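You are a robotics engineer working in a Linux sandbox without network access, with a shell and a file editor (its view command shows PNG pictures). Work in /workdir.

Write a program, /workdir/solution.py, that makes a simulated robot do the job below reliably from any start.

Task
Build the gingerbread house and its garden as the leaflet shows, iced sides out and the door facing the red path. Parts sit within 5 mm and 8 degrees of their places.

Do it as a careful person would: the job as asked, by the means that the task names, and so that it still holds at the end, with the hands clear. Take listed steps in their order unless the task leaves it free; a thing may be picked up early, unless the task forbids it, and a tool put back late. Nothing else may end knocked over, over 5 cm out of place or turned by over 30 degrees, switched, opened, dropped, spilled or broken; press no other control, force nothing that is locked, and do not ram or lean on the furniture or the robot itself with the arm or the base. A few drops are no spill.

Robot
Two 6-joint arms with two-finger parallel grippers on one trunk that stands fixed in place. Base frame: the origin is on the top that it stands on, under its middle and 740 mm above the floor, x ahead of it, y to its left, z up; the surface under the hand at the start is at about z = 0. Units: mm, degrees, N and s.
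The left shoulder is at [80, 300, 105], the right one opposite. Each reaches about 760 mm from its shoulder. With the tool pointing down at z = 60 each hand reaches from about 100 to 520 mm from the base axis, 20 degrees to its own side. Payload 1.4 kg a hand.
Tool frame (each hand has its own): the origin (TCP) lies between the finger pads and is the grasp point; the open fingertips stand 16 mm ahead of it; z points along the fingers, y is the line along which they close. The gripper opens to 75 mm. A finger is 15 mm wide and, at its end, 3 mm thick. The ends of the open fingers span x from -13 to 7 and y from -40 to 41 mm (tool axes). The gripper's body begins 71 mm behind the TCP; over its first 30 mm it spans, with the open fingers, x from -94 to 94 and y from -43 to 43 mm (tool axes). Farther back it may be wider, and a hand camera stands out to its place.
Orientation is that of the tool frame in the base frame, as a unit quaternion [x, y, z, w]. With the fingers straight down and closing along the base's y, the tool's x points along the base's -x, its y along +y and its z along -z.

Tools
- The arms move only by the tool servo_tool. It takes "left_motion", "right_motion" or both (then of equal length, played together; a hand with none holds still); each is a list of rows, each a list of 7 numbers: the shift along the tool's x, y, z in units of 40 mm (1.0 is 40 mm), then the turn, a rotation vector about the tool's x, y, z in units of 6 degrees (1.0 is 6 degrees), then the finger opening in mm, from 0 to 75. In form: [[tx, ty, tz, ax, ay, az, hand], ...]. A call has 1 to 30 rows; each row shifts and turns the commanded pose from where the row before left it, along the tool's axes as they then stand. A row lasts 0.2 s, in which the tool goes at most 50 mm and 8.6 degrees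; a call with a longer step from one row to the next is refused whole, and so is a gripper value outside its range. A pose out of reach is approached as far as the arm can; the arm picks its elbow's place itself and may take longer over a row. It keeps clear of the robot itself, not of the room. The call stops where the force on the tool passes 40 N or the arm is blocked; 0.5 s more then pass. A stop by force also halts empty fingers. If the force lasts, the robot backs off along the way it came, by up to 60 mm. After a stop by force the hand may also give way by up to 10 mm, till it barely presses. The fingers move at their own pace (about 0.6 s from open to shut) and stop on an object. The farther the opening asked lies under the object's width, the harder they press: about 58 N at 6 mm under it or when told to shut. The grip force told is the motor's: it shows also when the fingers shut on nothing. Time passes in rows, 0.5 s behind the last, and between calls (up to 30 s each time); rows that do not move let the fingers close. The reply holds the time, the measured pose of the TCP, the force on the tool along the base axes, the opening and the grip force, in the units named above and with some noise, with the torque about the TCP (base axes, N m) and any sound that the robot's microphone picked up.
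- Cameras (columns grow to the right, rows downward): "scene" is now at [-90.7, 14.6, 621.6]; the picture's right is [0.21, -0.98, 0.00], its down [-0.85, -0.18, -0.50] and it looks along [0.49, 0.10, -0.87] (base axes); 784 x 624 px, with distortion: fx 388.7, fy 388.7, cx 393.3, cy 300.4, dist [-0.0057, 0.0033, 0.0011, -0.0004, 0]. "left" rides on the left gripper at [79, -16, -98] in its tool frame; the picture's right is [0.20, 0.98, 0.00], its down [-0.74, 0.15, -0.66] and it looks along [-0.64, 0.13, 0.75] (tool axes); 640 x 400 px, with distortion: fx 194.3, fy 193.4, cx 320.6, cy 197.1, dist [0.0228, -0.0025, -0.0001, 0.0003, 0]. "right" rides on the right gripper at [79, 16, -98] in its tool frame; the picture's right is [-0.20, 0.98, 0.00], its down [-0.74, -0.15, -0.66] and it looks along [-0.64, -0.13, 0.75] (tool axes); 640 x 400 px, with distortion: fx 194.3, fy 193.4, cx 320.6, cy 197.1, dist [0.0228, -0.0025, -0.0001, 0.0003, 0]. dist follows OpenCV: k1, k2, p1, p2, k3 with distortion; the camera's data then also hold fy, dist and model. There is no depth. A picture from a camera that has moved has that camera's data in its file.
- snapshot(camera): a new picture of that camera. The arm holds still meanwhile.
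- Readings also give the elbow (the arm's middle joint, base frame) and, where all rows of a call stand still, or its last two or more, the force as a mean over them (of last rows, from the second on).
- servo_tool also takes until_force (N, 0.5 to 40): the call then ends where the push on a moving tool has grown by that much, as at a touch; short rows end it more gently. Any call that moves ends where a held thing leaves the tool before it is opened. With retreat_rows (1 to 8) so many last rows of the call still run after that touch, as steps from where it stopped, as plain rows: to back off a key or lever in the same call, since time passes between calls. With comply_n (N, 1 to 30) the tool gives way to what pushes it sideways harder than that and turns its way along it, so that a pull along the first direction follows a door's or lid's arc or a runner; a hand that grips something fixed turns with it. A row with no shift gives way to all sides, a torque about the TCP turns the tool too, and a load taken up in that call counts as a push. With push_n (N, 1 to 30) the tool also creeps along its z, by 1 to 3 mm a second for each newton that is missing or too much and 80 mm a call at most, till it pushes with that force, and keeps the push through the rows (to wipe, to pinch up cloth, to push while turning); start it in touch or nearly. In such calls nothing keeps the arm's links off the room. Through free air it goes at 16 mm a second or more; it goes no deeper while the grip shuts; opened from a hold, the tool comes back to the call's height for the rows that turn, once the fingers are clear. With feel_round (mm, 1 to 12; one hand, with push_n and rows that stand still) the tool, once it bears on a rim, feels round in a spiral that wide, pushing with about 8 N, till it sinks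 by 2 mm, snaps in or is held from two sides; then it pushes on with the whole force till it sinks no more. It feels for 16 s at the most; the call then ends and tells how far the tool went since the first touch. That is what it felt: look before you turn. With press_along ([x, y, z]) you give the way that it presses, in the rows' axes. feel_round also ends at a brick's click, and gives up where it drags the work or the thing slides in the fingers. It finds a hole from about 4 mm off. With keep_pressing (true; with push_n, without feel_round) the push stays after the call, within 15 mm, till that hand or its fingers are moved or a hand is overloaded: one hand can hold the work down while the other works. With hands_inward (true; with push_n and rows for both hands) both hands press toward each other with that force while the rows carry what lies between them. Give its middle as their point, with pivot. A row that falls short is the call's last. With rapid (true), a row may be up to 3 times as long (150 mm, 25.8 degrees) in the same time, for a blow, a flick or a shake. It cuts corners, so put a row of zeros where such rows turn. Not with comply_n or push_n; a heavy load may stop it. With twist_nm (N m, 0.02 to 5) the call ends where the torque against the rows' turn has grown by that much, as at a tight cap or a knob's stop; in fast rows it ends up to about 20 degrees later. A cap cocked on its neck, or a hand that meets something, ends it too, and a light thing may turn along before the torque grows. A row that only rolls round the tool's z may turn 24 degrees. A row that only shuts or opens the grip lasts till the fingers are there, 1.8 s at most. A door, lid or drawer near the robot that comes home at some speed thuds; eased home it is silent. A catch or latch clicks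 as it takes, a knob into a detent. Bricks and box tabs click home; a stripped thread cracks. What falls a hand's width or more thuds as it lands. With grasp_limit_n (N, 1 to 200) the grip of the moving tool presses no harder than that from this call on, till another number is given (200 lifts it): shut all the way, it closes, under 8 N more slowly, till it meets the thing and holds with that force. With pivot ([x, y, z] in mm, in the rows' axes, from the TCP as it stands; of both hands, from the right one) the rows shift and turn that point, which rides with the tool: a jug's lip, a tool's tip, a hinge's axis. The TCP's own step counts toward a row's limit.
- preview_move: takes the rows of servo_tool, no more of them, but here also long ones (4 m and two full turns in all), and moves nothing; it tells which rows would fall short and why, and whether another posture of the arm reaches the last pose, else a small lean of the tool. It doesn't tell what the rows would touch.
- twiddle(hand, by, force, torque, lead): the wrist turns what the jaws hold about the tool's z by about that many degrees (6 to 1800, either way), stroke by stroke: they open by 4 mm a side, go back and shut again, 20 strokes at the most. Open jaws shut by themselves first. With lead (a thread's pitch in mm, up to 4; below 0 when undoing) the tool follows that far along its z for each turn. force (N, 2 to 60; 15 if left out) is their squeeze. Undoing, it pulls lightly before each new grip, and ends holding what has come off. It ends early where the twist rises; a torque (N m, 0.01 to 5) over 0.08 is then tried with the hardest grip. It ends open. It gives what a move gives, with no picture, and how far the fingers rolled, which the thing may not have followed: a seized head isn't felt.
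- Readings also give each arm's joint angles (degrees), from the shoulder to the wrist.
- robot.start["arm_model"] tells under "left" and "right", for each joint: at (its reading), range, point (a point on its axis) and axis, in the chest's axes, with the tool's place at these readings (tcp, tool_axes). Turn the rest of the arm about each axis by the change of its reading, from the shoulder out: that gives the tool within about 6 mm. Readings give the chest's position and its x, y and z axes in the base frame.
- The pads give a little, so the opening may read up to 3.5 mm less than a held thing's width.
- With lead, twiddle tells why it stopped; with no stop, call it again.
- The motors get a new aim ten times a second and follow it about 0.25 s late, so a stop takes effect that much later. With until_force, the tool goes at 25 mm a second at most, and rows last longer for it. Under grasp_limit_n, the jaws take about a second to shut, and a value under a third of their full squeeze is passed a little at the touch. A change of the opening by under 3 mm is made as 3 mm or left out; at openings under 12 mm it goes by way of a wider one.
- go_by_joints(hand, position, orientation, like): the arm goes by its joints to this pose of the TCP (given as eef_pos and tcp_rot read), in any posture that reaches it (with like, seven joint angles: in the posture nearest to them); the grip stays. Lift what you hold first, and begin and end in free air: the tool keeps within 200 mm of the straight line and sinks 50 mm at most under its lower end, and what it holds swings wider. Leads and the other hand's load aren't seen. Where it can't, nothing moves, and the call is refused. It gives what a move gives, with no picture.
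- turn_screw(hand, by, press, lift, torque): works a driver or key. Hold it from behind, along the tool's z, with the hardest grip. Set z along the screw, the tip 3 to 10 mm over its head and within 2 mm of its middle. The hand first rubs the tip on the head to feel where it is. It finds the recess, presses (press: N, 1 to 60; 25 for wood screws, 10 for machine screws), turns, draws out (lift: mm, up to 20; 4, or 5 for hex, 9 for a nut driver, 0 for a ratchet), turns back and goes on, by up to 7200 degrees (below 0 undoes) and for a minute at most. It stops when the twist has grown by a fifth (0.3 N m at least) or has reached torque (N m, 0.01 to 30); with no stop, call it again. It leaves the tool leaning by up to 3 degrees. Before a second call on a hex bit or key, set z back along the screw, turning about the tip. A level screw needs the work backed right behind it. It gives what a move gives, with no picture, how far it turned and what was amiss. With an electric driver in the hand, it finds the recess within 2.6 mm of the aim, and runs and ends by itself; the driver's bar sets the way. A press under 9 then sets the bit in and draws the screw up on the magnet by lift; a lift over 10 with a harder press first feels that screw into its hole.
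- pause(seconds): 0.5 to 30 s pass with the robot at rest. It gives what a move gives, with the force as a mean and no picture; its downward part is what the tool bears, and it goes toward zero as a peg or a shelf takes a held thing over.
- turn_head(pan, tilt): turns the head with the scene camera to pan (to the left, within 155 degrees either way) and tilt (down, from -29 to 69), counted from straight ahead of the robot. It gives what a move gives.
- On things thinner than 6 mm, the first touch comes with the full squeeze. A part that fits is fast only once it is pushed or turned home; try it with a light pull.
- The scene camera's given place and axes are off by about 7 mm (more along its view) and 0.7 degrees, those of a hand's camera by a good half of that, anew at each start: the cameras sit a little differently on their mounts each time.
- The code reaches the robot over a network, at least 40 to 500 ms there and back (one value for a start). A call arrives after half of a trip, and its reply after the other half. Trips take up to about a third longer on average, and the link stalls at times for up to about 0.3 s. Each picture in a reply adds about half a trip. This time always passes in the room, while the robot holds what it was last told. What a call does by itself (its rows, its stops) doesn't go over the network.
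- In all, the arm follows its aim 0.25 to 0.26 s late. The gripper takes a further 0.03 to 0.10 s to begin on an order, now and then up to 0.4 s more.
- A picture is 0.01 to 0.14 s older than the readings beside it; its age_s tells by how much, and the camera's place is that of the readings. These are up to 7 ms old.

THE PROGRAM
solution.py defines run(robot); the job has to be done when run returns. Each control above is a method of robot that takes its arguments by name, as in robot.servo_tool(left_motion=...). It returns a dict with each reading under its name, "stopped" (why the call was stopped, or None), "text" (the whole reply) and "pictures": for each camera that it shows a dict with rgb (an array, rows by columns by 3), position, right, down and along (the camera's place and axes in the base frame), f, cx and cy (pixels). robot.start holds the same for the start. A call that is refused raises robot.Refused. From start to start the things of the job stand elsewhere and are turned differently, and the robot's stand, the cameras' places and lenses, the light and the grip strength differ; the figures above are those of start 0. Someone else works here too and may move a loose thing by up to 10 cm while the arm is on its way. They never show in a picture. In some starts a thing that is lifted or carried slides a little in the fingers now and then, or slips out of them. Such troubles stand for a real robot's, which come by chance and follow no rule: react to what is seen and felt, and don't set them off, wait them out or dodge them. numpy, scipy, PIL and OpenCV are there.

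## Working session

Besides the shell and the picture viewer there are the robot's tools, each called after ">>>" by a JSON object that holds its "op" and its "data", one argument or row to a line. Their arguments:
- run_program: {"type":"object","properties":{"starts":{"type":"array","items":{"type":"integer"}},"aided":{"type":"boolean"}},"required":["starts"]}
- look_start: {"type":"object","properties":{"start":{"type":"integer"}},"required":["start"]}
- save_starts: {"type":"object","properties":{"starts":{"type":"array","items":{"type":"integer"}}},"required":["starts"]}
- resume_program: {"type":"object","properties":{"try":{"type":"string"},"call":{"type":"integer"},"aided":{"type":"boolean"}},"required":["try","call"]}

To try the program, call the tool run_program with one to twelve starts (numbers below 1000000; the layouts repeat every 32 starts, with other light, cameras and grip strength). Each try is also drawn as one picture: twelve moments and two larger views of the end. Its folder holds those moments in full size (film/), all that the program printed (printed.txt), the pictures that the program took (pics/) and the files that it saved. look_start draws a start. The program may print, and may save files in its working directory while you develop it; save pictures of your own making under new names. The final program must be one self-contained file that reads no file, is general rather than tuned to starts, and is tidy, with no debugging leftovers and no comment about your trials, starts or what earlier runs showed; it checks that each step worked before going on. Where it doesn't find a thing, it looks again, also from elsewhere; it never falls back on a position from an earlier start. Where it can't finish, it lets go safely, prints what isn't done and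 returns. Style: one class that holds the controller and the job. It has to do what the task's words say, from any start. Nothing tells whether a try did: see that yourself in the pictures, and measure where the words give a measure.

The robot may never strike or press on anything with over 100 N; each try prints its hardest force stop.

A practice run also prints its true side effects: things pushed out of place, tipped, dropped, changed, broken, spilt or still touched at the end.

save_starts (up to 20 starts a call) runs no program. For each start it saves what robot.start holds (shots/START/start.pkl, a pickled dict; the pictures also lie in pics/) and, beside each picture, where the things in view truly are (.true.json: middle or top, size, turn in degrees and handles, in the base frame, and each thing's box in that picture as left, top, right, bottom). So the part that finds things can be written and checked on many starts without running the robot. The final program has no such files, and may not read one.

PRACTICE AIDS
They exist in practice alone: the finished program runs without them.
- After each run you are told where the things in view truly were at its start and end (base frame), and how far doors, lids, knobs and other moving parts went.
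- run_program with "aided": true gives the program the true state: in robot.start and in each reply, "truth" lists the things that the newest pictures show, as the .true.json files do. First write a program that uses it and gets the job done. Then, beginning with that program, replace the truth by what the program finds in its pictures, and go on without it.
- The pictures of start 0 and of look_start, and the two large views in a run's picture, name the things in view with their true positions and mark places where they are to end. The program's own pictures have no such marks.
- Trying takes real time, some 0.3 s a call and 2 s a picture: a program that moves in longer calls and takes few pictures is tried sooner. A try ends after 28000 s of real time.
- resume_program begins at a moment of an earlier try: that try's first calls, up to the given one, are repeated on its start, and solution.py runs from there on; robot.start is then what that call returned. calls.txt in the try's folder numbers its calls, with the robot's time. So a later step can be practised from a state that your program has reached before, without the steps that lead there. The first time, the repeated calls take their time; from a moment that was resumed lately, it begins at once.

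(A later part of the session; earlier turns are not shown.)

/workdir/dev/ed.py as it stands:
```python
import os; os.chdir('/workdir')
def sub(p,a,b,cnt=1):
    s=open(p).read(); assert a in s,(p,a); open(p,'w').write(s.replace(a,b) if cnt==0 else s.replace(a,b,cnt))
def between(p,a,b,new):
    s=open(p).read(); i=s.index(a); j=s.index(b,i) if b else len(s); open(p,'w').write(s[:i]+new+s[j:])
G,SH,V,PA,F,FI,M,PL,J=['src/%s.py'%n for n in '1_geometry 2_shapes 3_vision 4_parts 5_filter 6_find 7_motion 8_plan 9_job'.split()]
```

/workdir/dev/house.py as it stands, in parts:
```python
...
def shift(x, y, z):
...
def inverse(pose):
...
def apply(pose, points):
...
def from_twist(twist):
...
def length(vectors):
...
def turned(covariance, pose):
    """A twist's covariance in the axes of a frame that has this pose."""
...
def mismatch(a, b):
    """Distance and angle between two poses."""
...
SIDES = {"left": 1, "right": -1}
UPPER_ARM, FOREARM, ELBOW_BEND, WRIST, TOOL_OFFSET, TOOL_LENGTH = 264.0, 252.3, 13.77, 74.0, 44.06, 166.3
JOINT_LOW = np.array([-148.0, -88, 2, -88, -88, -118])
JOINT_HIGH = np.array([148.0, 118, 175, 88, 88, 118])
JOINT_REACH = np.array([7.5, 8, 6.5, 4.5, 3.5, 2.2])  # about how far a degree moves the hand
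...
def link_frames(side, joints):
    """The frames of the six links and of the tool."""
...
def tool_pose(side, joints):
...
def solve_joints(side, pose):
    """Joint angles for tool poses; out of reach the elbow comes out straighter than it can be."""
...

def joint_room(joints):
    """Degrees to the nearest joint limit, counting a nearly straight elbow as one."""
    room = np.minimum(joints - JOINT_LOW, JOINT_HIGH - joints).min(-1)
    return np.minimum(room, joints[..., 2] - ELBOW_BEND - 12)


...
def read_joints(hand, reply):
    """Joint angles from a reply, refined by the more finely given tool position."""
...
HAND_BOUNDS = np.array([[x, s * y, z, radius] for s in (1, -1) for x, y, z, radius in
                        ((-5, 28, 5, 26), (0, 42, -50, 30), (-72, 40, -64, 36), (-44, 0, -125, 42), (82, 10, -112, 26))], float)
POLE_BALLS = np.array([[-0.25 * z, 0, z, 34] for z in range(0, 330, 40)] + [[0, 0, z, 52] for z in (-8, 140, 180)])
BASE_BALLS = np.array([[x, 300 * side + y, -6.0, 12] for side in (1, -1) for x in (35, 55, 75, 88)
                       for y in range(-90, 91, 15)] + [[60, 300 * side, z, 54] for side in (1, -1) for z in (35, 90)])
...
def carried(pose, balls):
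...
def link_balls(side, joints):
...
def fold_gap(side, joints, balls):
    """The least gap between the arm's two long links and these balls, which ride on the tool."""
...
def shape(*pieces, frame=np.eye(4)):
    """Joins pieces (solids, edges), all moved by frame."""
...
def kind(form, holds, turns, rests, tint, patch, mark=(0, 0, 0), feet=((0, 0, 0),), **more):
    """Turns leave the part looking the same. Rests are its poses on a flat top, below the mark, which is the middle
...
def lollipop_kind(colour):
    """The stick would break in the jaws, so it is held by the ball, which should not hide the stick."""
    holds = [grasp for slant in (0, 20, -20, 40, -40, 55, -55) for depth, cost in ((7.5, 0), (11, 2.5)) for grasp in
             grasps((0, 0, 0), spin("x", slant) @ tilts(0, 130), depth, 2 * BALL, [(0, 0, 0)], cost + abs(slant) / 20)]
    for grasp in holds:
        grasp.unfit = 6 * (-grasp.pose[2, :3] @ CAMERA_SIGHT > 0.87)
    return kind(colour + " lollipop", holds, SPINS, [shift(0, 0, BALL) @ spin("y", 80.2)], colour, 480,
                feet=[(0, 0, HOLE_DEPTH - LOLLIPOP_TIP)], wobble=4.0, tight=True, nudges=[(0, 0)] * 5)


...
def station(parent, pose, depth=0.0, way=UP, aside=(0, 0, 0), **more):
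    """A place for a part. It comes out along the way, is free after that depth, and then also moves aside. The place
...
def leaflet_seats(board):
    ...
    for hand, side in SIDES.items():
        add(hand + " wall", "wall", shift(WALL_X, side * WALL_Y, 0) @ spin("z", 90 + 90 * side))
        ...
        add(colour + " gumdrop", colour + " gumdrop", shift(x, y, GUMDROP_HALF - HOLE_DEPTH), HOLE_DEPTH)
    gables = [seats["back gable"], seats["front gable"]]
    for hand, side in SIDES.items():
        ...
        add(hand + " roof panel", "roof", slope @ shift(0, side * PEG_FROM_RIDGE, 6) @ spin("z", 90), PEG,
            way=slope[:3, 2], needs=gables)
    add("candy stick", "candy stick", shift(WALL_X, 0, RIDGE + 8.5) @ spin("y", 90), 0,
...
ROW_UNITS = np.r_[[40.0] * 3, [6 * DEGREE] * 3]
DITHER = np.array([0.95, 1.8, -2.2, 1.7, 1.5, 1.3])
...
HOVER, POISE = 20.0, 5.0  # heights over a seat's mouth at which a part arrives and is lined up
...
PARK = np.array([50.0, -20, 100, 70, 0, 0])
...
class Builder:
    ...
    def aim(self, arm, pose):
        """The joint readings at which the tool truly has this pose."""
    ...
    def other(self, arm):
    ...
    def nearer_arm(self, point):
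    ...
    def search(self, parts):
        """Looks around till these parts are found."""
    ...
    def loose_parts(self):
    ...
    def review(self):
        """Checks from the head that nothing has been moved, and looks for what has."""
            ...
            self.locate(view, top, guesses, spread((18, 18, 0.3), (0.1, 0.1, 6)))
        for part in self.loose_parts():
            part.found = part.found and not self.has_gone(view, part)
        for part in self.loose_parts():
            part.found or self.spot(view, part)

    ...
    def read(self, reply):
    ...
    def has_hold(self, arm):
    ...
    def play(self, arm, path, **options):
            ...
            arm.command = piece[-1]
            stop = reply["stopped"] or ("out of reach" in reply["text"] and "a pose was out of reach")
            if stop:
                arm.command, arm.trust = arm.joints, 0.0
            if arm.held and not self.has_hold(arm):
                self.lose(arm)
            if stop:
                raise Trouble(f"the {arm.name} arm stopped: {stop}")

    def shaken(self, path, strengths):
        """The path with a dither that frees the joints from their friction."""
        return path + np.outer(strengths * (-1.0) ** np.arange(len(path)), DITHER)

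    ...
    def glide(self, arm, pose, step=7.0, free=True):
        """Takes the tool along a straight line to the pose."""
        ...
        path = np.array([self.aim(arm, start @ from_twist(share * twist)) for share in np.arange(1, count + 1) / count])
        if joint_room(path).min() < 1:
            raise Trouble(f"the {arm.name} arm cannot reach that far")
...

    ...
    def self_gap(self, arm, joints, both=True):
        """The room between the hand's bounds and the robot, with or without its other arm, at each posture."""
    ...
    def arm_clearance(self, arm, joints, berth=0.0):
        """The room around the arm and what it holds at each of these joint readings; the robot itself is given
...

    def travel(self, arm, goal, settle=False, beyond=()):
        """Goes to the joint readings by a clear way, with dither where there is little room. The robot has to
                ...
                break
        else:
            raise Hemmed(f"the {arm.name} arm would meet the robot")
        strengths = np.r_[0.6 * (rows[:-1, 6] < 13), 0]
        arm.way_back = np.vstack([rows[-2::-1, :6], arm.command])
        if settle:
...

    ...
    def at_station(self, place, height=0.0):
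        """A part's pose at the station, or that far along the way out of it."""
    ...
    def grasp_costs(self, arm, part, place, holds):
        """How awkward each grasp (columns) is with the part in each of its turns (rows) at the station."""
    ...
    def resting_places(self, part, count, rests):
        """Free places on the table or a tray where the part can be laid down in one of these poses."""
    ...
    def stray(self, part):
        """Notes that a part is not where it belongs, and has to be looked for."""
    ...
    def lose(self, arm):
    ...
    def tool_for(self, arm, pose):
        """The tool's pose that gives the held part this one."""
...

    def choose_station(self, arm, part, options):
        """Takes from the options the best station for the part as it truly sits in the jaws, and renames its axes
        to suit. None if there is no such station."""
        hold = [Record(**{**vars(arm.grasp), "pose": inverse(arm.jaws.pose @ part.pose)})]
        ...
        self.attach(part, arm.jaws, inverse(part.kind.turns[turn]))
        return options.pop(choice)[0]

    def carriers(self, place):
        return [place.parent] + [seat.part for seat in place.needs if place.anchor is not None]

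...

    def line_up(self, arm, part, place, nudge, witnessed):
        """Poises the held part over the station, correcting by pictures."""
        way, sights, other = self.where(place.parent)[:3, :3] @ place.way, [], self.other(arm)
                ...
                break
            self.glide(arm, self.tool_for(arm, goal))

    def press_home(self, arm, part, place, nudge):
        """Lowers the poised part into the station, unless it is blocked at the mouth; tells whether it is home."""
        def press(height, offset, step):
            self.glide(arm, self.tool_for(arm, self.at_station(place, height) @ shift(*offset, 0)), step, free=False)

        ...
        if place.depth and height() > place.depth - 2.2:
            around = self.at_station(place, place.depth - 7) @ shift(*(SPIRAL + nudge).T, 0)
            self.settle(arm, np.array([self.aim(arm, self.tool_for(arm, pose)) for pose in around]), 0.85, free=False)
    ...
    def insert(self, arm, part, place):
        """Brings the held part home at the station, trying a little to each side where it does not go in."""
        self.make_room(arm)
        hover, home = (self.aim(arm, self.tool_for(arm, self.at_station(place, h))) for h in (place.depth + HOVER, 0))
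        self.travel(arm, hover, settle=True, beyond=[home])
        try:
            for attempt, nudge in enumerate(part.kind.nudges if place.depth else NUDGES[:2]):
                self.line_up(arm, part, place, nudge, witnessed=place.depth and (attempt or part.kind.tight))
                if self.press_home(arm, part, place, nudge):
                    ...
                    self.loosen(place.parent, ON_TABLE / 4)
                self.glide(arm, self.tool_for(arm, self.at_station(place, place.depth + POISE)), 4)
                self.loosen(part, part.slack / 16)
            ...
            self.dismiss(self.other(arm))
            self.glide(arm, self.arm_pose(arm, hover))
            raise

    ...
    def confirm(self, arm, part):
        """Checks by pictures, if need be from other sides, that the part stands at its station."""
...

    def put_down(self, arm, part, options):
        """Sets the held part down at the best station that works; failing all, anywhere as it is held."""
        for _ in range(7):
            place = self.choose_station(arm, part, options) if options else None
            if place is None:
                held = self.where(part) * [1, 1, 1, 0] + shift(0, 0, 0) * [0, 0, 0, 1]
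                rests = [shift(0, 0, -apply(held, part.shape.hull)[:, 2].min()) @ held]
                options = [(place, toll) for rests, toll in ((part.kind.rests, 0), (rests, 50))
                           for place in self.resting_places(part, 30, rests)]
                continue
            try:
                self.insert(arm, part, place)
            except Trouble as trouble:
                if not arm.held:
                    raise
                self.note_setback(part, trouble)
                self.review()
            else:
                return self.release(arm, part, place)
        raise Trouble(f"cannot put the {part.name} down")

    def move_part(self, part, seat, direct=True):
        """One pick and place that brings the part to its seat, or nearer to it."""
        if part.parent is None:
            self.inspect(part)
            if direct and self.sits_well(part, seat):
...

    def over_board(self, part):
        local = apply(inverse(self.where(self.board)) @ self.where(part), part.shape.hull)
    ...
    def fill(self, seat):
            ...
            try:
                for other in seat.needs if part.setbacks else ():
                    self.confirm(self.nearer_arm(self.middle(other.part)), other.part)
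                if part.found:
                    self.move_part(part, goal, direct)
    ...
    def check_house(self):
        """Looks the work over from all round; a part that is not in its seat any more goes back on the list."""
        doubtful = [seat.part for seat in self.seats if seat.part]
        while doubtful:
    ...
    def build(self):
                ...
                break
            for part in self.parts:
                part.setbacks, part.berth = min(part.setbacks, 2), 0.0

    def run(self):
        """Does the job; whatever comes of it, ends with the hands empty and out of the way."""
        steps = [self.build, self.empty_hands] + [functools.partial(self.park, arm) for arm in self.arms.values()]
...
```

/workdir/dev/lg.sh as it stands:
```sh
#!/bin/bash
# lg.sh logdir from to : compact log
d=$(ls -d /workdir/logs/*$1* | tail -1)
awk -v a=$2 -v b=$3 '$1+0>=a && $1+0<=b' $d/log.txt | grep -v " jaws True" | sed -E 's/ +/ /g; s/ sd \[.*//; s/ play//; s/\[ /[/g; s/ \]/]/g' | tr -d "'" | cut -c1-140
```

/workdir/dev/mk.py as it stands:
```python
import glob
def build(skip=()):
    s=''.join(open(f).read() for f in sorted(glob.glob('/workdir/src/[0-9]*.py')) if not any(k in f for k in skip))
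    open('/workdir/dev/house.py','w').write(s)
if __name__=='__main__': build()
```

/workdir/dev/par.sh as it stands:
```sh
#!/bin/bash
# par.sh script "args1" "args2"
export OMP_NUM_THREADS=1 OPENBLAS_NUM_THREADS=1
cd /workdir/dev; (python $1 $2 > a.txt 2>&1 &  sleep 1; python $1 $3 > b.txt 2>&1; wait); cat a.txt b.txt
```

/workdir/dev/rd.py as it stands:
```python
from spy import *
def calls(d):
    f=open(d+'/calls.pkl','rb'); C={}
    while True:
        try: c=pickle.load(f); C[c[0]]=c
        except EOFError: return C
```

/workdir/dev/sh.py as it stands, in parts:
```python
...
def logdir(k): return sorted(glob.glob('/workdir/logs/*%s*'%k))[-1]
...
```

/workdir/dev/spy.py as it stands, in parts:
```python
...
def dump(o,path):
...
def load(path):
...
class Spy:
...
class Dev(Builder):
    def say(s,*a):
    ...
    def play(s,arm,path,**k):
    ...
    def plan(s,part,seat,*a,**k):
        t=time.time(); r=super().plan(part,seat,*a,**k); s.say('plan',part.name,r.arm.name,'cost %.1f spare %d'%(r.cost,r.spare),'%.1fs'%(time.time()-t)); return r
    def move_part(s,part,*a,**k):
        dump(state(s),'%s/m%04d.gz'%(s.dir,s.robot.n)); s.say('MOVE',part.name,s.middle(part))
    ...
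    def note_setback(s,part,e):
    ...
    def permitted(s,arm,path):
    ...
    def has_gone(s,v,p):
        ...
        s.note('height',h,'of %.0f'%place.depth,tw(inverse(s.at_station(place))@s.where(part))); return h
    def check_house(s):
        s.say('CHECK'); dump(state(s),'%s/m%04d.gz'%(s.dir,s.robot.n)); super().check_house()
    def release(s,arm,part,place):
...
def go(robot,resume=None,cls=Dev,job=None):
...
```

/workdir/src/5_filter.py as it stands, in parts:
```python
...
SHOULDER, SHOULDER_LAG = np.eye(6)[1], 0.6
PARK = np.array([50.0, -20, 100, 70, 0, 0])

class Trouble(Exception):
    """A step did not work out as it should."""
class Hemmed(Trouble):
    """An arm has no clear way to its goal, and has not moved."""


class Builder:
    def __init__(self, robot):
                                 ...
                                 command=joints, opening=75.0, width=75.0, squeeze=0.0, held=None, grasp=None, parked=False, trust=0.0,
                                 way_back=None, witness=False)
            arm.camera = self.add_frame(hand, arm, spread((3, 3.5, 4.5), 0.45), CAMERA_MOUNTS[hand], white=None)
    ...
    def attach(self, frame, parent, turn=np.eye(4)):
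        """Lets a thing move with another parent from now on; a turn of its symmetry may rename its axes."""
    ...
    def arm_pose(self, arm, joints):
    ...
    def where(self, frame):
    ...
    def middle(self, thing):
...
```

```bash
cd /workdir/dev; python - <<'E'
from sh import *
for k,ns in (('9523',(386,1803,1805,1806,1807)),('9456',(873,874,875,882,883,890)),('9500',(584,585,586)),('9468',(496,497,869))):
    d=logdir(k); C=calls(d)
    for n in ns:
        t=C[n][3]['text']; print(k,n,C[n][1],len(list(C[n][2].values())[0]),[l[:330] for l in t.split('\n') if 'reach' in l or 'meet' in l], C[n][3].get('left_joint angles',''))
E
./lg.sh 9523 1796 1807 | grep -v see; ./lg.sh 9456 860 900 | grep -v " see"; ./lg.sh 9523 376 392 | grep -v " see"
```

```text
9523 386 servo_tool 13 ["left hand out of reach, approached as far as the arm can: row 4 (row 4: the arm would meet the robot's body; short by 6.0 mm and 4.0 degrees)"] [94.7, 36.0, 0.0, 85.6, 71.2, 107.5, -56.7]
9523 1803 servo_tool 10 ["left hand out of reach, approached as far as the arm can: row 4 (row 4: the arm would meet the robot's body; short by 4.0 mm and 2.0 degrees)"] [105.8, -23.7, 0.0, 156.4, 36.9, 123.0, -107.6]
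9523 1805 preview_move 4 ["left hand would fall short: row 1, 2, 3 (row 1: the arm would meet the robot's body; short by 10.0 mm and 3.0 degrees; no clear posture reaches the last pose from here; it does with the tool turned by [3.0, -13.0, 7.0] degrees about the base axes)"] 
9523 1806 preview_move 5 ["left hand would fall short: row 1, 2, 3, 4 (row 1: the arm would meet the robot's body; short by 9.0 mm and 3.0 degrees; no clear posture reaches the last pose from here; it does with the tool turned by [3.0, -13.0, 7.0] degrees about the base axes)"] 
9523 1807 preview_move 5 ["left hand would fall short: row 1, 2, 3, 4 (row 1: the arm would meet the robot's body; short by 7.0 mm and 2.0 degrees; no clear posture reaches the last pose from here; it does with the tool turned by [3.0, -13.0, 7.0] degrees about the base axes)"] 
9456 873 preview_move 30 ['left hand would fall short: row 26, 27, 28, 29, 30 (row 26: the arm would meet the other arm; short by 17.0 mm and 3.0 degrees; another posture of the arm reaches the last pose)'] 
9456 874 preview_move 30 ['left hand would fall short: row 25, 26, 27, 28, 29, 30 (row 25: the arm would meet the other arm; short by 9.0 mm and 2.0 degrees; another posture of the arm reaches the last pose)'] 
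9456 875 preview_move 30 ['left hand would fall short: row 26, 27, 28, 29, 30 (row 26: the arm would meet the other arm; short by 7.0 mm and 1.0 degrees; another posture of the arm reaches the last pose)'] 
9456 882 preview_move 30 ['left hand would fall short: row 26, 27, 28, 29, 30 (row 26: the arm would meet the other arm; short by 18.0 mm and 3.0 degrees; another posture of the arm reaches the last pose)'] 
9456 883 preview_move 30 ['left hand would fall short: row 25, 26, 27, 28, 29, 30 (row 25: the arm would meet the other arm; short by 8.0 mm and 2.0 degrees; another posture of the arm reaches the last pose)'] 
9456 890 preview_move 30 ['left hand would fall short: row 25, 26, 27, 28, 29, 30 (row 25: the arm would meet the other arm; short by 8.0 mm and 2.0 degrees; another posture of the arm reaches the last pose)'] 
9500 584 preview_move 30 ["left hand would fall short: row 29 (row 29: the arm would meet the robot's body; short by 29.0 mm and 0.0 degrees; no clear posture reaches the last pose from here; it does with the tool turned by [12.0, 5.0, -7.0] degrees about the base axes)"] 
9500 585 preview_move 30 ["left hand would fall short: row 30 (row 30: the arm would meet the robot's body; short by 9.0 mm and 0.0 degrees; no clear posture reaches the last pose from here; it does with the tool turned by [12.0, 5.0, -7.0] degrees about the base axes)"] 
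9500 586 preview_move 30 ["left hand would fall short: row 30 (row 30: the arm would meet the robot's body; short by 9.0 mm and 0.0 degrees; no clear posture reaches the last pose from here; it does with the tool turned by [12.0, 5.0, -7.0] degrees about the base axes)"] 
9468 496 preview_move 30 ['left hand would fall short: row 5, 6 (row 5: the arm would meet the other arm; short by 24.0 mm and 4.0 degrees; another posture of the arm reaches the last pose)'] 
9468 497 preview_move 30 ['left hand would fall short: row 5, 6, 7, 8 (row 5: the arm would meet the other arm; short by 21.0 mm and 4.0 degrees; another posture of the arm reaches the last pose)'] 
9468 869 preview_move 30 ['left hand would fall short: row 4, 5, 6, 7, 8, 9, 10 (row 4: the arm would meet the other arm; short by 8.0 mm and 1.0 degrees; another posture of the arm reaches the last pose)'] 
 1796 dismiss insert right 22 at [220.1 -503.1 245.2] lag [1.2 -2. 1.1] F [2.1 -1. 1.8] w 32.9 
 1798 settle glide left 32 at [395. 243.2 129.5] lag [0.5 2.2 -9.7] F [-2. -0.6 -0.5] w 19.7 
1798 t3440 TROUBLE the roof does not go in
 1803 settle travel left 70 at [129. 79.7 46.3] lag [0. 0. 0.] F [-1. -2.8 -0.4] w 19.7 
1803 t3457 TROUBLE the left arm stopped: a pose was out of reach
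1805 t3457 HEMMED left -7
1806 t3457 HEMMED left -7
1807 t3457 HEMMED left -7
1807 t3457 TROUBLE the left arm would meet the robot
1807 t3457 END real 5405 cpu 468
 860 settle glide right 13 at [102.1 -131. 51.7] lag [0. 0.1 -0.7] F [-0.1 -1.1 -1.4] w 39.9 
860 t1974 PUT red lollipop > table [-1.6 0.1 -0.1 0. -0. -0.2]
861 t1974 MOVE red lollipop [123. -127.5 10.4]
 863 travel reaches right 10 at [135.4 -126.4 86.] lag [-0.8 -1.8 -3.3] F [1.5 -0.2 -2.8] w 39.9 
 864 found red lollipop right [125.2 -126.4 8.3]
 866 travel reaches right 15 at [164.5 -117.4 81.6] lag [-0.8 -1. 0.9] F [0.4 0.1 -0.9] w 39.9 
 869 travel reaches right 10 at [144.7 -91.9 80.3] lag [0.2 -1. 0.3] F [0.8 -1.1 -1.] w 39.9 
870 t1990 plan red lollipop left cost 9.6 spare 16 0.8s
 872 travel park right 27 at [207.9 -493.4 230.7] lag [-0.4 -0.3 -3.3] F [1.3 1.1 -1.8] w 39.9 
873 t1998 HEMMED left 13
874 t1998 HEMMED left 13
875 t1998 HEMMED left 13
875 t1998 TROUBLE the left arm would meet the robot
876 t1998 MOVE red lollipop [123.8 -126.9 9.]
 878 travel reaches right 21 at [148.5 -77.6 84.5] lag [2.2 -1.3 4.] F [-1.1 -2.6 0.4] w 39.9 
879 t2008 plan red lollipop left cost 15.9 spare 16 0.6s
 881 travel park right 21 at [210. -493.1 230.1] lag [1.5 0.2 -3.9] F [1.6 -0.5 1.] w 39.9 
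882 t2015 HEMMED left 13
883 t2015 HEMMED left 13
883 t2015 TROUBLE no clear way for the left arm
884 t2015 MOVE red lollipop [123.3 -126.9 9.]
 886 travel reaches right 21 at [148.6 -130.8 92.] lag [2. -2.2 2.4] F [3.5 0.1 1.9] w 39.9 
887 t2026 plan red lollipop left cost 13.1 spare 16 0.6s
 889 travel park right 21 at [209.6 -491.6 233.8] lag [0.9 1.8 -0.4] F [0.4 2.1 -2.8] w 39.9 
890 t2033 HEMMED left 14
891 t2033 HEMMED left 14
891 t2033 TROUBLE no clear way for the left arm
892 t2033 MOVE red lollipop [123.2 -126.6 9.]
 894 travel reaches right 28 at [111.5 -108.2 85.9] lag [0.7 -2.4 1.9] F [1.4 0.6 3.] w 39.9 
895 t2046 plan red lollipop left cost 24.0 spare 16 8.9s
 897 travel park right 28 at [208.5 -493.3 233.4] lag [-0.1 0.2 -0.9] F [-1.1 1.5 -4.3] w 39.9 
 900 settle travel left 39 at [99.8 -130.6 52.1] lag [2.1 1.5 -0.7] F [-0.3 2.5 -1.6] w 39.7 
 378 travel reaches right 7 at [177.2 -51.3 84.5] lag [-4.7 -3.9 -0.1] F [-3.4 0. -0.4] w 40.1 
379 t792 plan orange lollipop left cost 15.9 spare 16 1.4s
 381 travel park right 20 at [221.8 -500.8 236.1] lag [2.8 -0.9 -4.] F [2.1 -0.5 -0.3] w 40.1 
 384 settle travel left 43 at [116.1 -63.4 50.3] lag [-1.5 0.7 -2.1] F [0.8 -0.2 0.] w 41.0 
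 386 settle glide left 13 at [118.6 -64.4 30.7] lag [0. 0. 0.] F [-0.2 5. -0.3] w 41.0 
386 t811 TROUBLE the left arm stopped: a pose was out of reach
387 t811 MOVE orange lollipop [134.1 -46.9 9.2]
 390 travel park left 35 at [215.7 493.9 240.] lag [2.9 -2.4 7.1] F [1. -0.1 2.3] w 41.0 
 392 travel reaches right 25 at [153.1 -25.7 89.9] lag [3.4 -1.8 4.8] F [-0.5 -0.7 2.1] w 40.1 
```

```bash
cd /workdir/dev; cat > selfcol.py <<'E'
from sh import *
import re
D=[]
for d in sorted(glob.glob('/workdir/logs/*')):
    if not os.path.exists(d+'/calls.pkl'): continue
    try: C=calls(d)
    except Exception: continue
    last=None
    for n in sorted(C):
        _,name,k,r=C[n]
        if name=='preview_move' and last:
            hand=list(k)[0].split('_')[0]; side=SIDES[hand]; oth='left' if side<0 else 'right'
            P=tool_pose(side,read_joints(hand,last)); Ps=[]
            for row in k[hand+'_motion']: P=P@from_twist(np.array(row[:6])*ROW_UNITS); Ps.append(P)
            Q=solve_joints(side,np.array(Ps)); m=re.search(r'row (\d+): the arm would meet ([^;]*);',r['text']); w=k[hand+'_motion'][0][6]
            if 'fall short' in r['text'] and not m: continue
            f=int(m[1])-1 if m else len(Q)
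            for i in range(min(f+1,len(Q))): D.append((side,Q[i],read_joints(oth,last),w,m[2] if i==f else '',d[-5:]+':%d'%n))
        if 'left_joint angles' in r: last=r
pickle.dump(D,open('selfcol.pkl','wb')); print(len(D),sum(bool(x[4]) for x in D))
E
python selfcol.py; cat > selfcol2.py <<'E'
from spy import *
D=pickle.load(open('selfcol.pkl','rb'))
S=np.array([x[0] for x in D]); Q=np.array([x[1] for x in D]); O=np.array([x[2] for x in D]); W=np.array([x[4] for x in D])
M=np.array([1,1,1,1,1,1.])
def comp(side,Q,O):
    A=np.concatenate([carried(tool_pose(side,Q),HAND_BOUNDS),link_balls(side,Q)[:,4:]],1)
    out={}
    def g(B):
        d=length(A[:,:,None,:3]-B[...,None,:,:3])-A[:,:,None,3]-B[...,None,:,3]; d=d.reshape(len(A),-1); i=d.argmin(1); return np.c_[d.min(1),i//B.shape[-2],i%B.shape[-2]]
    return np.stack([g(POLE_BALLS),g(BASE_BALLS),g(np.concatenate([link_balls(-side,O),carried(tool_pose(-side,O),HAND_BOUNDS)],1)),np.c_[fold_gap(side,Q,HAND_BOUNDS),0*Q[:,:2]]],1)
G=np.zeros((len(D),4,3))
for s in (1,-1):
    I=np.flatnonzero(S==s)
    for j in range(0,len(I),3000): i=I[j:j+3000]; G[i]=comp(s,Q[i],O[i])
for c,n in enumerate(('pole','base','other','fold')): print(n,'passed',np.sort(G[W=='',c,0])[[0,1,2,5,10,20,50,100,200]].round())
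for i in np.flatnonzero(W!=''): print(D[i][5],S[i],W[i][-9:],G[i,:,0].round(),G[i,G[i,:,0].argmin(),1:],Q[i].round(),tool_pose(S[i],Q[i])[:3,3].round())
E
python selfcol2.py | sed -E 's/ +/ /g; s/\.( |\])/\1/g'
```

```text
71289 46
pole passed [-35 -34 -33 -29 -26 -23 -16 -13 -5]
base passed [-6 -4 -3 -1 4 12 16 19 22]
other passed [-45 -39 -34 -27 -21 0 15 21 27]
fold passed [-13 -9 -9 -4 1 3 5 7 9]
_7732:462 1 other arm [ 48 113 36 47] [2 9] [-80 4 92 72 -26 17] [195 28 179]
_7732:463 1 other arm [ 49 113 35 47] [2 9] [-79 4 92 72 -26 17] [195 29 181]
_9456:873 1 other arm [39 22 23 73] [ 2 107] [-92 44 63 77 -17 69] [ 136 -125 61]
_9456:874 1 other arm [39 25 23 73] [19 6] [-90 43 63 78 -16 68] [ 143 -122 70]
_9456:875 1 other arm [35 23 25 76] [ 2 107] [-93 44 64 76 -16 71] [ 122 -126 51]
_9456:882 1 other arm [39 22 23 73] [ 2 107] [-91 44 63 77 -17 69] [ 136 -124 61]
_9456:883 1 other arm [39 25 23 73] [19 6] [-90 43 63 78 -16 68] [ 144 -122 71]
_9456:890 1 other arm [39 25 21 73] [19 6] [-90 43 63 78 -16 68] [ 144 -122 71]
_9456:891 1 other arm [37 23 19 73] [19 6] [-91 43 63 78 -17 68] [ 137 -124 68]
_9468:496 1 other arm [26 90 41 72] [ 7 11] [-90 27 69 73 -17 62] [ 146 -112 152]
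_9468:497 1 other arm [26 87 41 72] [ 7 11] [-90 28 69 73 -17 62] [ 145 -112 150]
_9468:869 1 other arm [26 54 35 67] [ 7 10] [-92 33 70 73 -21 61] [ 143 -112 114]
_9468:870 1 other arm [27 58 37 67] [ 7 10] [-91 32 70 73 -20 61] [ 144 -112 119]
_9500:584 1 ot's body [-13 118 179 70] [ 4 10] [-66 24 111 61 27 -83] [67 -2 22]
_9500:585 1 ot's body [-16 118 175 70] [ 4 11] [-66 22 109 66 27 -83] [67 -2 42]
_9500:586 1 ot's body [-16 118 175 70] [ 4 11] [-66 22 109 66 27 -83] [67 -2 42]
_9523:1805 1 ot's body [ 37 16 311 44] [ 7 26] [-105 -23 157 37 -35 105] [138 97 38]
_9523:1806 1 ot's body [ 37 16 310 44] [ 7 26] [-105 -23 157 37 -35 105] [138 96 38]
_9523:1807 1 ot's body [ 37 17 309 44] [ 7 26] [-106 -23 157 37 -34 106] [136 95 39]
10801:240 -1 other arm [205 120 22 71] [ 0 15] [ 32 35 68 42 -32 37] [434 63 143]
10801:241 -1 other arm [208 120 33 71] [ 0 15] [ 31 34 69 42 -32 36] [440 52 145]
10801:242 -1 other arm [207 120 29 71] [ 0 15] [ 31 34 68 42 -32 36] [438 57 144]
10801:336 -1 other arm [200 120 23 69] [ 2 14] [ 33 40 57 47 -41 -70] [486 73 142]
10801:337 -1 other arm [200 120 23 69] [ 2 14] [ 33 40 57 47 -41 -70] [486 73 142]
10801:338 -1 other arm [200 120 23 69] [ 2 14] [ 33 40 57 47 -41 -70] [486 73 142]
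10801:392 -1 other arm [ 99 116 10 68] [7 6] [ 83 15 67 64 19 -42] [191 107 256]
10801:393 -1 other arm [103 116 22 71] [7 9] [ 82 16 81 50 28 -44] [222 112 200]
10801:394 -1 other arm [87 63 27 71] [ 5 23] [ 80 32 81 34 33 -45] [260 162 102]
10807:284 -1 other arm [ 89 109 -16 89] [ 7 12] [ 67 -7 103 48 7 -18] [224 2 185]
11378:277 -1 other arm [192 120 14 77] [ 2 14] [ 38 35 69 36 -28 -26] [449 80 117]
11378:278 -1 other arm [192 120 14 77] [ 2 14] [ 38 35 69 36 -28 -26] [449 80 117]
11378:279 -1 other arm [192 120 14 77] [ 2 14] [ 38 35 69 36 -28 -26] [449 80 117]
11410:206 1 ot's body [ 15 25 258 42] [ 7 10] [-82 -29 157 12 -15 -15] [127 63 24]
11410:207 1 ot's body [ 15 25 258 42] [ 7 10] [-82 -29 157 12 -15 -15] [127 63 24]
11410:208 1 ot's body [ 15 25 258 42] [ 7 10] [-82 -29 157 12 -15 -15] [127 63 24]
11410:213 1 ot's body [ 15 21 260 43] [ 7 10] [-83 -29 157 12 -17 -17] [125 65 21]
11410:214 1 ot's body [ 15 21 260 43] [ 7 10] [-83 -29 157 12 -17 -17] [125 65 21]
11410:215 1 ot's body [ 15 21 260 43] [ 7 10] [-83 -29 157 12 -17 -17] [125 65 21]
11410:220 1 ot's body [ 14 21 260 43] [ 7 10] [-82 -30 158 10 -15 -14] [126 63 24]
11410:221 1 ot's body [ 14 21 260 43] [ 7 10] [-82 -30 158 10 -15 -14] [126 63 24]
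11410:222 1 ot's body [ 14 21 260 43] [ 7 10] [-82 -30 158 10 -15 -14] [126 63 24]
11421:340 1 ot's body [102 14 293 48] [ 9 12] [ 92 -40 161 25 37 46] [129 496 30]
11421:341 1 ot's body [102 14 293 48] [ 9 12] [ 92 -40 161 25 37 46] [129 496 30]
11421:342 1 ot's body [102 14 293 48] [ 9 12] [ 92 -40 161 25 37 46] [129 496 30]
11625:186 1 other arm [ 2 36 -58 88] [ 3 17] [-87 15 114 8 8 11] [ 69 -147 46]
11625:187 1 other arm [ 2 36 -58 88] [ 3 17] [-87 15 114 8 8 11] [ 69 -147 46]
```

```bash
cd /workdir/dev; python - <<'E'
from sh import *
for d in sorted(glob.glob('/workdir/logs/*')):
    try: C=calls(d)
    except Exception: continue
    for n in sorted(C):
        _,name,k,r=C[n]
        if name=='servo_tool' and 'out of reach' in r['text']:
            m=max(i for i in range(n) if i in C and 't' in C[i][3]); hand=list(k)[0].split('_')[0]; q=max(i for i in range(n) if i in C and hand+'_joint angles' in C[i][3])
            P=tool_pose(SIDES[hand],read_joints(hand,C[q][3]))
            for row in k[hand+'_motion']: P=P@from_twist(np.array(row[:6])*ROW_UNITS)
            print(d[-5:],n,len(k[hand+'_motion']),'dt %.1f'%(r['t']-C[m][3]['t']),P[:3,3]-r[hand+'_eef_pos'],[l[55:200] for l in r['text'].split('\n') if 'reach' in l],r['stopped'])
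E
```

```text
_3673 183 30 dt 4.4 [39.5 11.7 -3.6] ["an: row 12 (row 12: the arm would meet the robot's body; short by 2.0 mm and 5.0 degrees)"] None
_4872 60 10 dt 2.0 [ 1.5 -0.9 -9. ] ["n: row 2 (row 2: the arm would meet the robot's body; short by 5.0 mm and 5.0 degrees)"] None
_4872 267 23 dt 8.5 [-18.7 -23.2  -5.1] ["an: row 9 (row 9: the arm would meet the robot's body; short by 4.0 mm and 4.0 degrees)"] None
_4872 483 19 dt 4.7 [ -4.6 -11.8 -18.2] ["an: row 11 (row 11: the arm would meet the robot's body; short by 2.0 mm and 5.0 degrees)"] None
_4892 350 24 dt 2.9 [ 20.1  20.7 -30.8] ["an: row 7 (row 7: the arm would meet the robot's body; short by 3.0 mm and 4.0 degrees)"] None
_4892 352 19 dt 1.8 [66.1 27.8  3.4] ["an: row 1 (row 1: the arm would meet the robot's body; short by 2.0 mm and 4.0 degrees)"] None
_4892 354 7 dt 1.8 [57.5 14.7  2. ] ["an: row 1 (row 1: the arm would meet the robot's body; short by 8.0 mm and 6.0 degrees)"] None
_4892 494 10 dt 1.6 [-1.1 -1.  -0.6] ["n: row 4 (row 4: the arm would meet the robot's body; short by 3.0 mm and 3.0 degrees)"] None
_4892 928 25 dt 6.2 [ 3.2 -4.2 -0.3] ['n: row 25 (row 25: the arm would meet the other arm; short by 3.0 mm and 1.0 degrees)'] None
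_4892 930 30 dt 3.9 [-81.7 263.   28.9] ['an: row 1 (row 1: the arm would meet the other arm; short by 9.0 mm and 1.0 degrees)'] None
_4892 932 30 dt 2.6 [-72.1 236.6   8.3] ['an: row 1 (row 1: the arm would meet the other arm; short by 8.0 mm and 1.0 degrees)'] None
_4892 934 30 dt 4.5 [-169.9  209.7  189.6] ['an: row 1 (row 1: the arm would meet the other arm; short by 9.0 mm and 1.0 degrees)'] None
_4896 2109 22 dt 5.4 [-27.9 -28.2  -0.5] ['n: row 21 (row 21: the arm would meet the other arm; short by 9.0 mm and 1.0 degrees)'] None
_7721 486 17 dt 2.1 [-3.6  0.8 -2.4] ["an: row 5 (row 5: the arm would meet the robot's body; short by 9.0 mm and 3.0 degrees)"] None
_7721 489 27 dt 2.0 [-12.1   5.   47.9] ["an: row 1 (row 1: the arm would meet the robot's body; short by 5.0 mm and 1.0 degrees)"] None
_7721 492 22 dt 1.8 [25.9  5.8 54.8] ["an: row 1 (row 1: the arm would meet the robot's body; short by 11.0 mm and 1.0 degrees)"] None
_7721 495 30 dt 1.9 [ -1.7  60.3 228.9] ["an: row 1 (row 1: the arm would meet the robot's body; short by 10.0 mm and 1.0 degrees)"] None
_7721 498 26 dt 2.0 [-7.2 10.7 54. ] ["an: row 1 (row 1: the arm would meet the robot's body; short by 11.0 mm and 1.0 degrees)"] None
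_7721 501 30 dt 1.8 [  3.8 -38.8  75.9] ["an: row 1 (row 1: the arm would meet the robot's body; short by 11.0 mm and 1.0 degrees)"] None
_7721 504 25 dt 2.1 [23.6 -7.9 53.4] ["an: row 1 (row 1: the arm would meet the robot's body; short by 9.0 mm and 1.0 degrees)"] None
_7721 507 25 dt 1.9 [62.2 -1.6 49.9] ["an: row 1 (row 1: the arm would meet the robot's body; short by 11.0 mm and 1.0 degrees)"] None
_7721 510 30 dt 2.2 [ 91.9 -37.8 282.2] ["an: row 1 (row 1: the arm would meet the robot's body; short by 11.0 mm and 1.0 degrees)"] None
_7721 513 30 dt 2.3 [ 91.9 -37.8 282.2] ["an: row 1 (row 1: the arm would meet the robot's body; short by 11.0 mm and 1.0 degrees)"] None
_7721 516 30 dt 2.2 [109.9 -95.2 278.9] ["an: row 1 (row 1: the arm would meet the robot's body; short by 10.0 mm and 1.0 degrees)"] None
_7721 519 30 dt 2.2 [ 161.7 -302.4   62.1] ["an: row 1 (row 1: the arm would meet the robot's body; short by 10.0 mm and 1.0 degrees)"] None
_9500 547 13 dt 2.0 [ -0.7   0.7 -23.9] ["n: row 2 (row 2: the arm would meet the robot's body; short by 7.0 mm and 1.0 degrees)"] None
_9523 386 13 dt 2.2 [ -2.3   2.2 -12.7] ["n: row 4 (row 4: the arm would meet the robot's body; short by 6.0 mm and 4.0 degrees)"] None
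_9523 1803 10 dt 1.6 [ 0.2  0.8 -0.5] ["n: row 4 (row 4: the arm would meet the robot's body; short by 4.0 mm and 2.0 degrees)"] None
```

```bash
cd /workdir/dev; python - <<'E'
from ed import *
sub(G,"JOINT_HIGH = np.array([148.0, 118, 175, 88, 88, 118])","JOINT_HIGH = np.array([148.0, 118, 155, 88, 88, 118])")
sub(G,'''def joint_room(joints):
    """Degrees to the nearest joint limit, counting a nearly straight elbow as one."""
    room = np.minimum(joints - JOINT_LOW, JOINT_HIGH - joints).min(-1)
    return np.minimum(room, joints[..., 2] - ELBOW_BEND - 12)''','''def joint_room(joints, bend=12):
    """Degrees to the nearest joint limit, counting an elbow with no more than that bend as one."""
    room = np.minimum(joints - JOINT_LOW, JOINT_HIGH - joints).min(-1)
    return np.minimum(room, joints[..., 2] - ELBOW_BEND - bend)''')
sub(F,"PARK = np.array([50.0, -20, 100, 70, 0, 0])","PARK = np.array([55.0, -2, 80, 75, 0, 0])")
sub(F,'''    """An arm has no clear way to its goal, and has not moved."""
''','''    """An arm has no clear way to its goal."""


class Turned(Trouble):
    """A part has turned so far in the jaws that the arm needs a new plan."""
''')
sub(M,'''            stop = reply["stopped"] or ("out of reach" in reply["text"] and "a pose was out of reach")
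            if stop:
                arm.command, arm.trust = arm.joints, 0.0
            if arm.held and not self.has_hold(arm):
                self.lose(arm)
            if stop:
                raise Trouble(f"the {arm.name} arm stopped: {stop}")
''','''            short = "out of reach" in reply["text"]
            for halted in self.arms.values() if reply["stopped"] else [arm] * short:
                halted.command, halted.trust = halted.joints, 0.0
            if arm.held and not self.has_hold(arm):
                self.lose(arm)
            if reply["stopped"]:
                raise Trouble(f"the {arm.name} arm {reply['stopped']}")
            if short:
                raise Hemmed(f"the {arm.name} arm fell short")
''')
sub(M,"        return path + np.outer(strengths * (-1.0) ** np.arange(len(path)), DITHER)","        dither = np.outer(strengths * (-1.0) ** np.arange(len(path)), DITHER)\n        room = np.maximum(np.minimum(path - JOINT_LOW, JOINT_HIGH - path), 0)\n        return path + np.clip(dither, -room, room)")
sub(M,"if joint_room(path).min() < 1:","if joint_room(path, bend=6).min() < 0:")
sub(M,'''    def travel(self, arm, goal''','''    def back_off(self, arm):
        """Moves the arm a little away from the robot itself, if it is near it."""
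        if self.self_gap(arm, arm.command[None])[0] < 18:
            goals = arm.command + np.clip(self.random.normal(0, 15, (300, 6)) / JOINT_REACH, -6, 6)
            goals = goals[(joint_room(goals) > 1) & (self.arm_clearance(arm, goals) > self.arm_clearance(arm, arm.command[None]))]
            for goal in goals[np.argsort(-self.self_gap(arm, goals))][:8] if len(goals) else ():
                path = np.linspace(arm.command, goal, 4)[1:]
                if self.permitted(arm, path):
                    return self.play(arm, path)

    def travel(self, arm, goal''')
sub(M,'''                break
        else:
            raise Hemmed(f"the {arm.name} arm would meet the robot")''','''                break
            self.back_off(arm)
        else:
            raise Hemmed(f"the {arm.name} arm would meet the robot")''')
# stations / turned guard
sub(J,'''        """Takes from the options the best station for the part as it truly sits in the jaws, and renames its axes
        to suit. None if there is no such station."""''','''        """The number of the best option for the part as it truly sits in the jaws, whose axes are renamed to suit.
        None if no option will do."""''')
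sub(J,"        return options.pop(choice)[0]\n","        return choice\n")
between(J,"    def put_down(","    def move_part(",'''    def put_down(self, arm, part, options):
        """Sets the held part down at the best station that works; failing all, anywhere as it is held."""
        for _ in range(9):
            choice = self.choose_station(arm, part, options) if options else None
            if choice is None:
                held = self.where(part) * [1, 1, 1, 0] + shift(0, 0, 0) * [0, 0, 0, 1]
                rests = [shift(0, 0, -apply(held, part.shape.hull)[:, 2].min()) @ held]
                options = [(place, toll) for rests, toll in ((part.kind.rests, 0), (rests, 50))
                           for place in self.resting_places(part, 30, rests)]
                continue
            place, to_go = options.pop(choice)
            try:
                self.insert(arm, part, place)
            except Turned:
                options.append((place, to_go + 5))
            except Trouble as trouble:
                if not arm.held:
                    raise
                self.note_setback(part, trouble)
                self.review()
            else:
                return self.release(arm, part, place)
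        raise Trouble(f"cannot put the {part.name} down")

''')
sub(J,'''                break
            self.glide(arm, self.tool_for(arm, goal))
''','''                break
            if mismatch(self.tool_for(arm, goal), self.arm_pose(arm, arm.way_in))[1] > 9:
                raise Turned
            self.glide(arm, self.tool_for(arm, goal))
''')
sub(J,"self.arm_pose(arm, arm.way_in)","self.arm_pose(arm, hover)")
sub(J,"def line_up(self, arm, part, place, nudge, witnessed):","def line_up(self, arm, part, place, hover, nudge, witnessed):")
sub(J,'"""Poises the held part over the station, correcting by pictures."""','"""Poises the held part over the station, correcting by pictures; the arm has arrived at the hover readings."""')
sub(J,"self.line_up(arm, part, place, nudge, witnessed","self.line_up(arm, part, place, hover, nudge, witnessed")
sub(PA,"way=slope[:3, 2], needs=gables)","way=slope[:3, 2], needs=house)")
sub(PA,'''    gables = [seats["back gable"], seats["front gable"]]''','''    house = [seats[name] for name in ("left wall", "right wall", "back gable", "front gable")]''')
sub(J,'''    def over_board(self''','''    def is_covered(self, part):
        return any(seat.part and any(other.part is part for other in seat.needs) for seat in self.seats)

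    def over_board(self''')
sub(J,'''                for other in seat.needs if part.setbacks else ():
                    self.confirm(self.nearer_arm(self.middle(other.part)), other.part)''','''                for other in seat.needs if part.setbacks else ():
                    if not self.is_covered(other.part):
                        self.confirm(self.nearer_arm(self.middle(other.part)), other.part)''')
sub(J,"doubtful = [seat.part for seat in self.seats if seat.part]","doubtful = [seat.part for seat in self.seats if seat.part and not self.is_covered(seat.part)]")
sub(FI,'''        for part in self.loose_parts():
            part.found = part.found and not self.has_gone(view, part)
''','''        for part in self.parts:
            movable = part.parent is None or "gumdrop" in part.name and part.parent is not self.board
            if movable and part.found and self.has_gone(view, part):
                self.stray(part)
''')
E
python mk.py; python - <<'E'
from spy import *
for q in ([50,-20,100,70,0,0],PARK): print([f[:3,3] for f in link_frames(1,np.array(q,float))][2:])
E
grep -n "ghost" ../src/*.py | cut -c1-170
```

```text
[array([ 14.8, 246.2, 353.1]), array([163.2, 423. , 454.8]), array([187. , 451.4, 390.7]), array([187. , 451.4, 390.7]), array([215.9, 485.8, 224.6])]
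[array([ 66.2, 308.8, 368.8]), array([196.5, 495. , 478.5]), array([215.8, 522.5, 412.6]), array([215.8, 522.5, 412.6]), array([236.6, 552.2, 244.4])]
../src/5_filter.py:88:        vars(part).update(kind=KINDS[form], station=None, looks=0, setbacks=0, berth=0.0, ghost=False, spare=ROOMY)
../src/6_find.py:54:        if nearby or part.ghost:  # It may still stand in its slot, leaning.
../src/6_find.py:58:            part.station, part.slack, part.looks, part.ghost = None, ASTRAY, 0, False
../src/7_motion.py:66:        things = self.known() + [part for part in self.parts if part.ghost and not part.found]
../src/9_job.py:8:        part.ghost = part.station is not None
```

```bash
cd /workdir/dev; python - <<'E'
from ed import *
sub(J,'''        return any(seat.part and any(other.part is part for other in seat.needs) for seat in self.seats)''',
'''        return any(other.part is part for seat in self.seats if seat.part and seat.form == "roof" for other in seat.needs)''')
between(J,"    def choose_station(","    def carriers(",'''    def hold_costs(self, arm, place):
        """The cost of each turn of the held part at the station, as it truly sits in the jaws."""
        hold = Record(**{**vars(arm.grasp), "pose": inverse(arm.jaws.pose @ arm.held.pose)})
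        return self.grasp_costs(arm, arm.held, place, [hold])[:, 0]

    def choose_station(self, arm, part, options):
        """The number of the best option for the held part, whose axes are renamed to suit; None if none will do."""
        costs = np.array([self.hold_costs(arm, place) + to_go for place, to_go in options])
        if not np.isfinite(costs).any():
            return None
        choice, turn = np.unravel_index(np.argmin(costs), costs.shape)
        part.slack = turned(part.slack, inverse(part.kind.turns[turn]))
        self.attach(part, arm.jaws, inverse(part.kind.turns[turn]))
        return choice

    def steer(self, arm, place, pose, step=7.0, free=True):
        """Glides the held part to a pose near the station, unless the tool has no room to turn as that takes."""
        tool = self.tool_for(arm, pose)
        turn = mismatch(tool, arm.hover)[1]
        if turn > 10 or turn > 3 and np.isinf(self.hold_costs(arm, place)[0]):
            raise Turned
        self.glide(arm, tool, step, free)

''')
sub(J,'''            if mismatch(self.tool_for(arm, goal), self.arm_pose(arm, hover))[1] > 9:
                raise Turned
            self.glide(arm, self.tool_for(arm, goal))
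''','''            self.steer(arm, place, goal)
''')
sub(J,"def line_up(self, arm, part, place, hover, nudge, witnessed):","def line_up(self, arm, part, place, nudge, witnessed):")
sub(J,'"""Poises the held part over the station, correcting by pictures; the arm has arrived at the hover readings."""','"""Poises the held part over the station, correcting by pictures."""')
sub(J,"self.line_up(arm, part, place, hover, nudge, witnessed","self.line_up(arm, part, place, nudge, witnessed")
sub(J,"self.glide(arm, self.tool_for(arm, self.at_station(place, height) @ shift(*offset, 0)), step, free=False)","self.steer(arm, place, self.at_station(place, height) @ shift(*offset, 0), step, free=False)")
sub(J,'''            around = self.at_station(place, place.depth - 7) @''','''            press(place.depth - 7, nudge, 1.8)
            around = self.at_station(place, place.depth - 7) @''')
sub(J,'''        hover, home = (self.aim(arm, self.tool_for(arm, self.at_station(place, h))) for h in (place.depth + HOVER, 0))
        self.travel(arm, hover, settle=True, beyond=[home])''','''        arm.hover, home = (self.tool_for(arm, self.at_station(place, h)) for h in (place.depth + HOVER, 0))
        self.travel(arm, self.aim(arm, arm.hover), settle=True, beyond=[self.aim(arm, home)])''')
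sub(J,"self.glide(arm, self.tool_for(arm, self.at_station(place, place.depth + POISE)), 4)","self.steer(arm, place, self.at_station(place, place.depth + POISE), 4)")
sub(J,"self.glide(arm, self.arm_pose(arm, hover))","self.glide(arm, arm.hover)")
sub(F,"way_back=None, witness=False)","way_back=None, hover=None, witness=False)")
sub(PA,"grasp.unfit = 6 * (","grasp.unfit = 25 * (")
E
sed -i 's/    def play(s,arm,path,\*\*k):\n        try/XX/' spy.py
python - <<'E'
s=open('spy.py').read()
s=s.replace("    def check_house(s):","""    def steer(s,*a,**k):
        try: return super().steer(*a,**k)
        except Turned: s.say('TURNED'); raise
    def check_house(s):""")
open('spy.py','w').write(s)
E
python mk.py; time Q=1 ./par.sh t7.py "0 2 7 9 15" "1 4 8 10 14"
```

```text
0 roof:L25~T wall:l20~back ga orangel:r27~T uppertr:r26~right u  [] 42s
2 wall:l18~front g backgab:l24~front g redloll:r32~T  [] 44s
7 roof:l25~T wall:l20~back ga orangel:r28~T redloll:l33~T uppertr:r26~right u  [] 71s
9 roof:l24~T wall:l20~back ga orangel:R53~T uppertr:r26~right u  [] 43s
15 wall:l19~front g backgab:l22~front g orangel:R48~T redloll:l32~T  [] 66s
1 roof:l24~T wall:l19~back ga orangel:R44~T redloll:r27~T uppertr:r27~right u  [] 65s
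4 wall:l19~front g backgab:l24~front g orangel:r29  [] 41s
8 roof:l26~T wall:l19~back ga orangel:l24~T redloll:r30~T uppertr:r26~right u  [] 70s
10 roof:l24~T wall:l18~front g backgab:l25~front g orangel:r32~T redloll:r43~T uppertr:l32~right u uppertr:r29~T  [] 72s
14 roof:r23~T wall:l19~front g backgab:l23~front g redloll:r32~T  [] 40s
real	4m50.275s
user	8m27.429s
sys	0m4.708s
```

```bash
cd /workdir; cat > solution.py <<'E'
import sys; sys.path.insert(0,'/workdir/dev')
from spy import *
def run(robot):
    Spy.limit=1450
    go(robot)
E
free -m | head -2; df -h /workdir | tail -1; du -sh logs runs
```

```text
               total        used        free      shared  buff/cache   available
Mem:            3984         418        3111          13         749        3565
/dev/vda        252G   21G   61G  26% /
14G	logs
5.9G	runs
```

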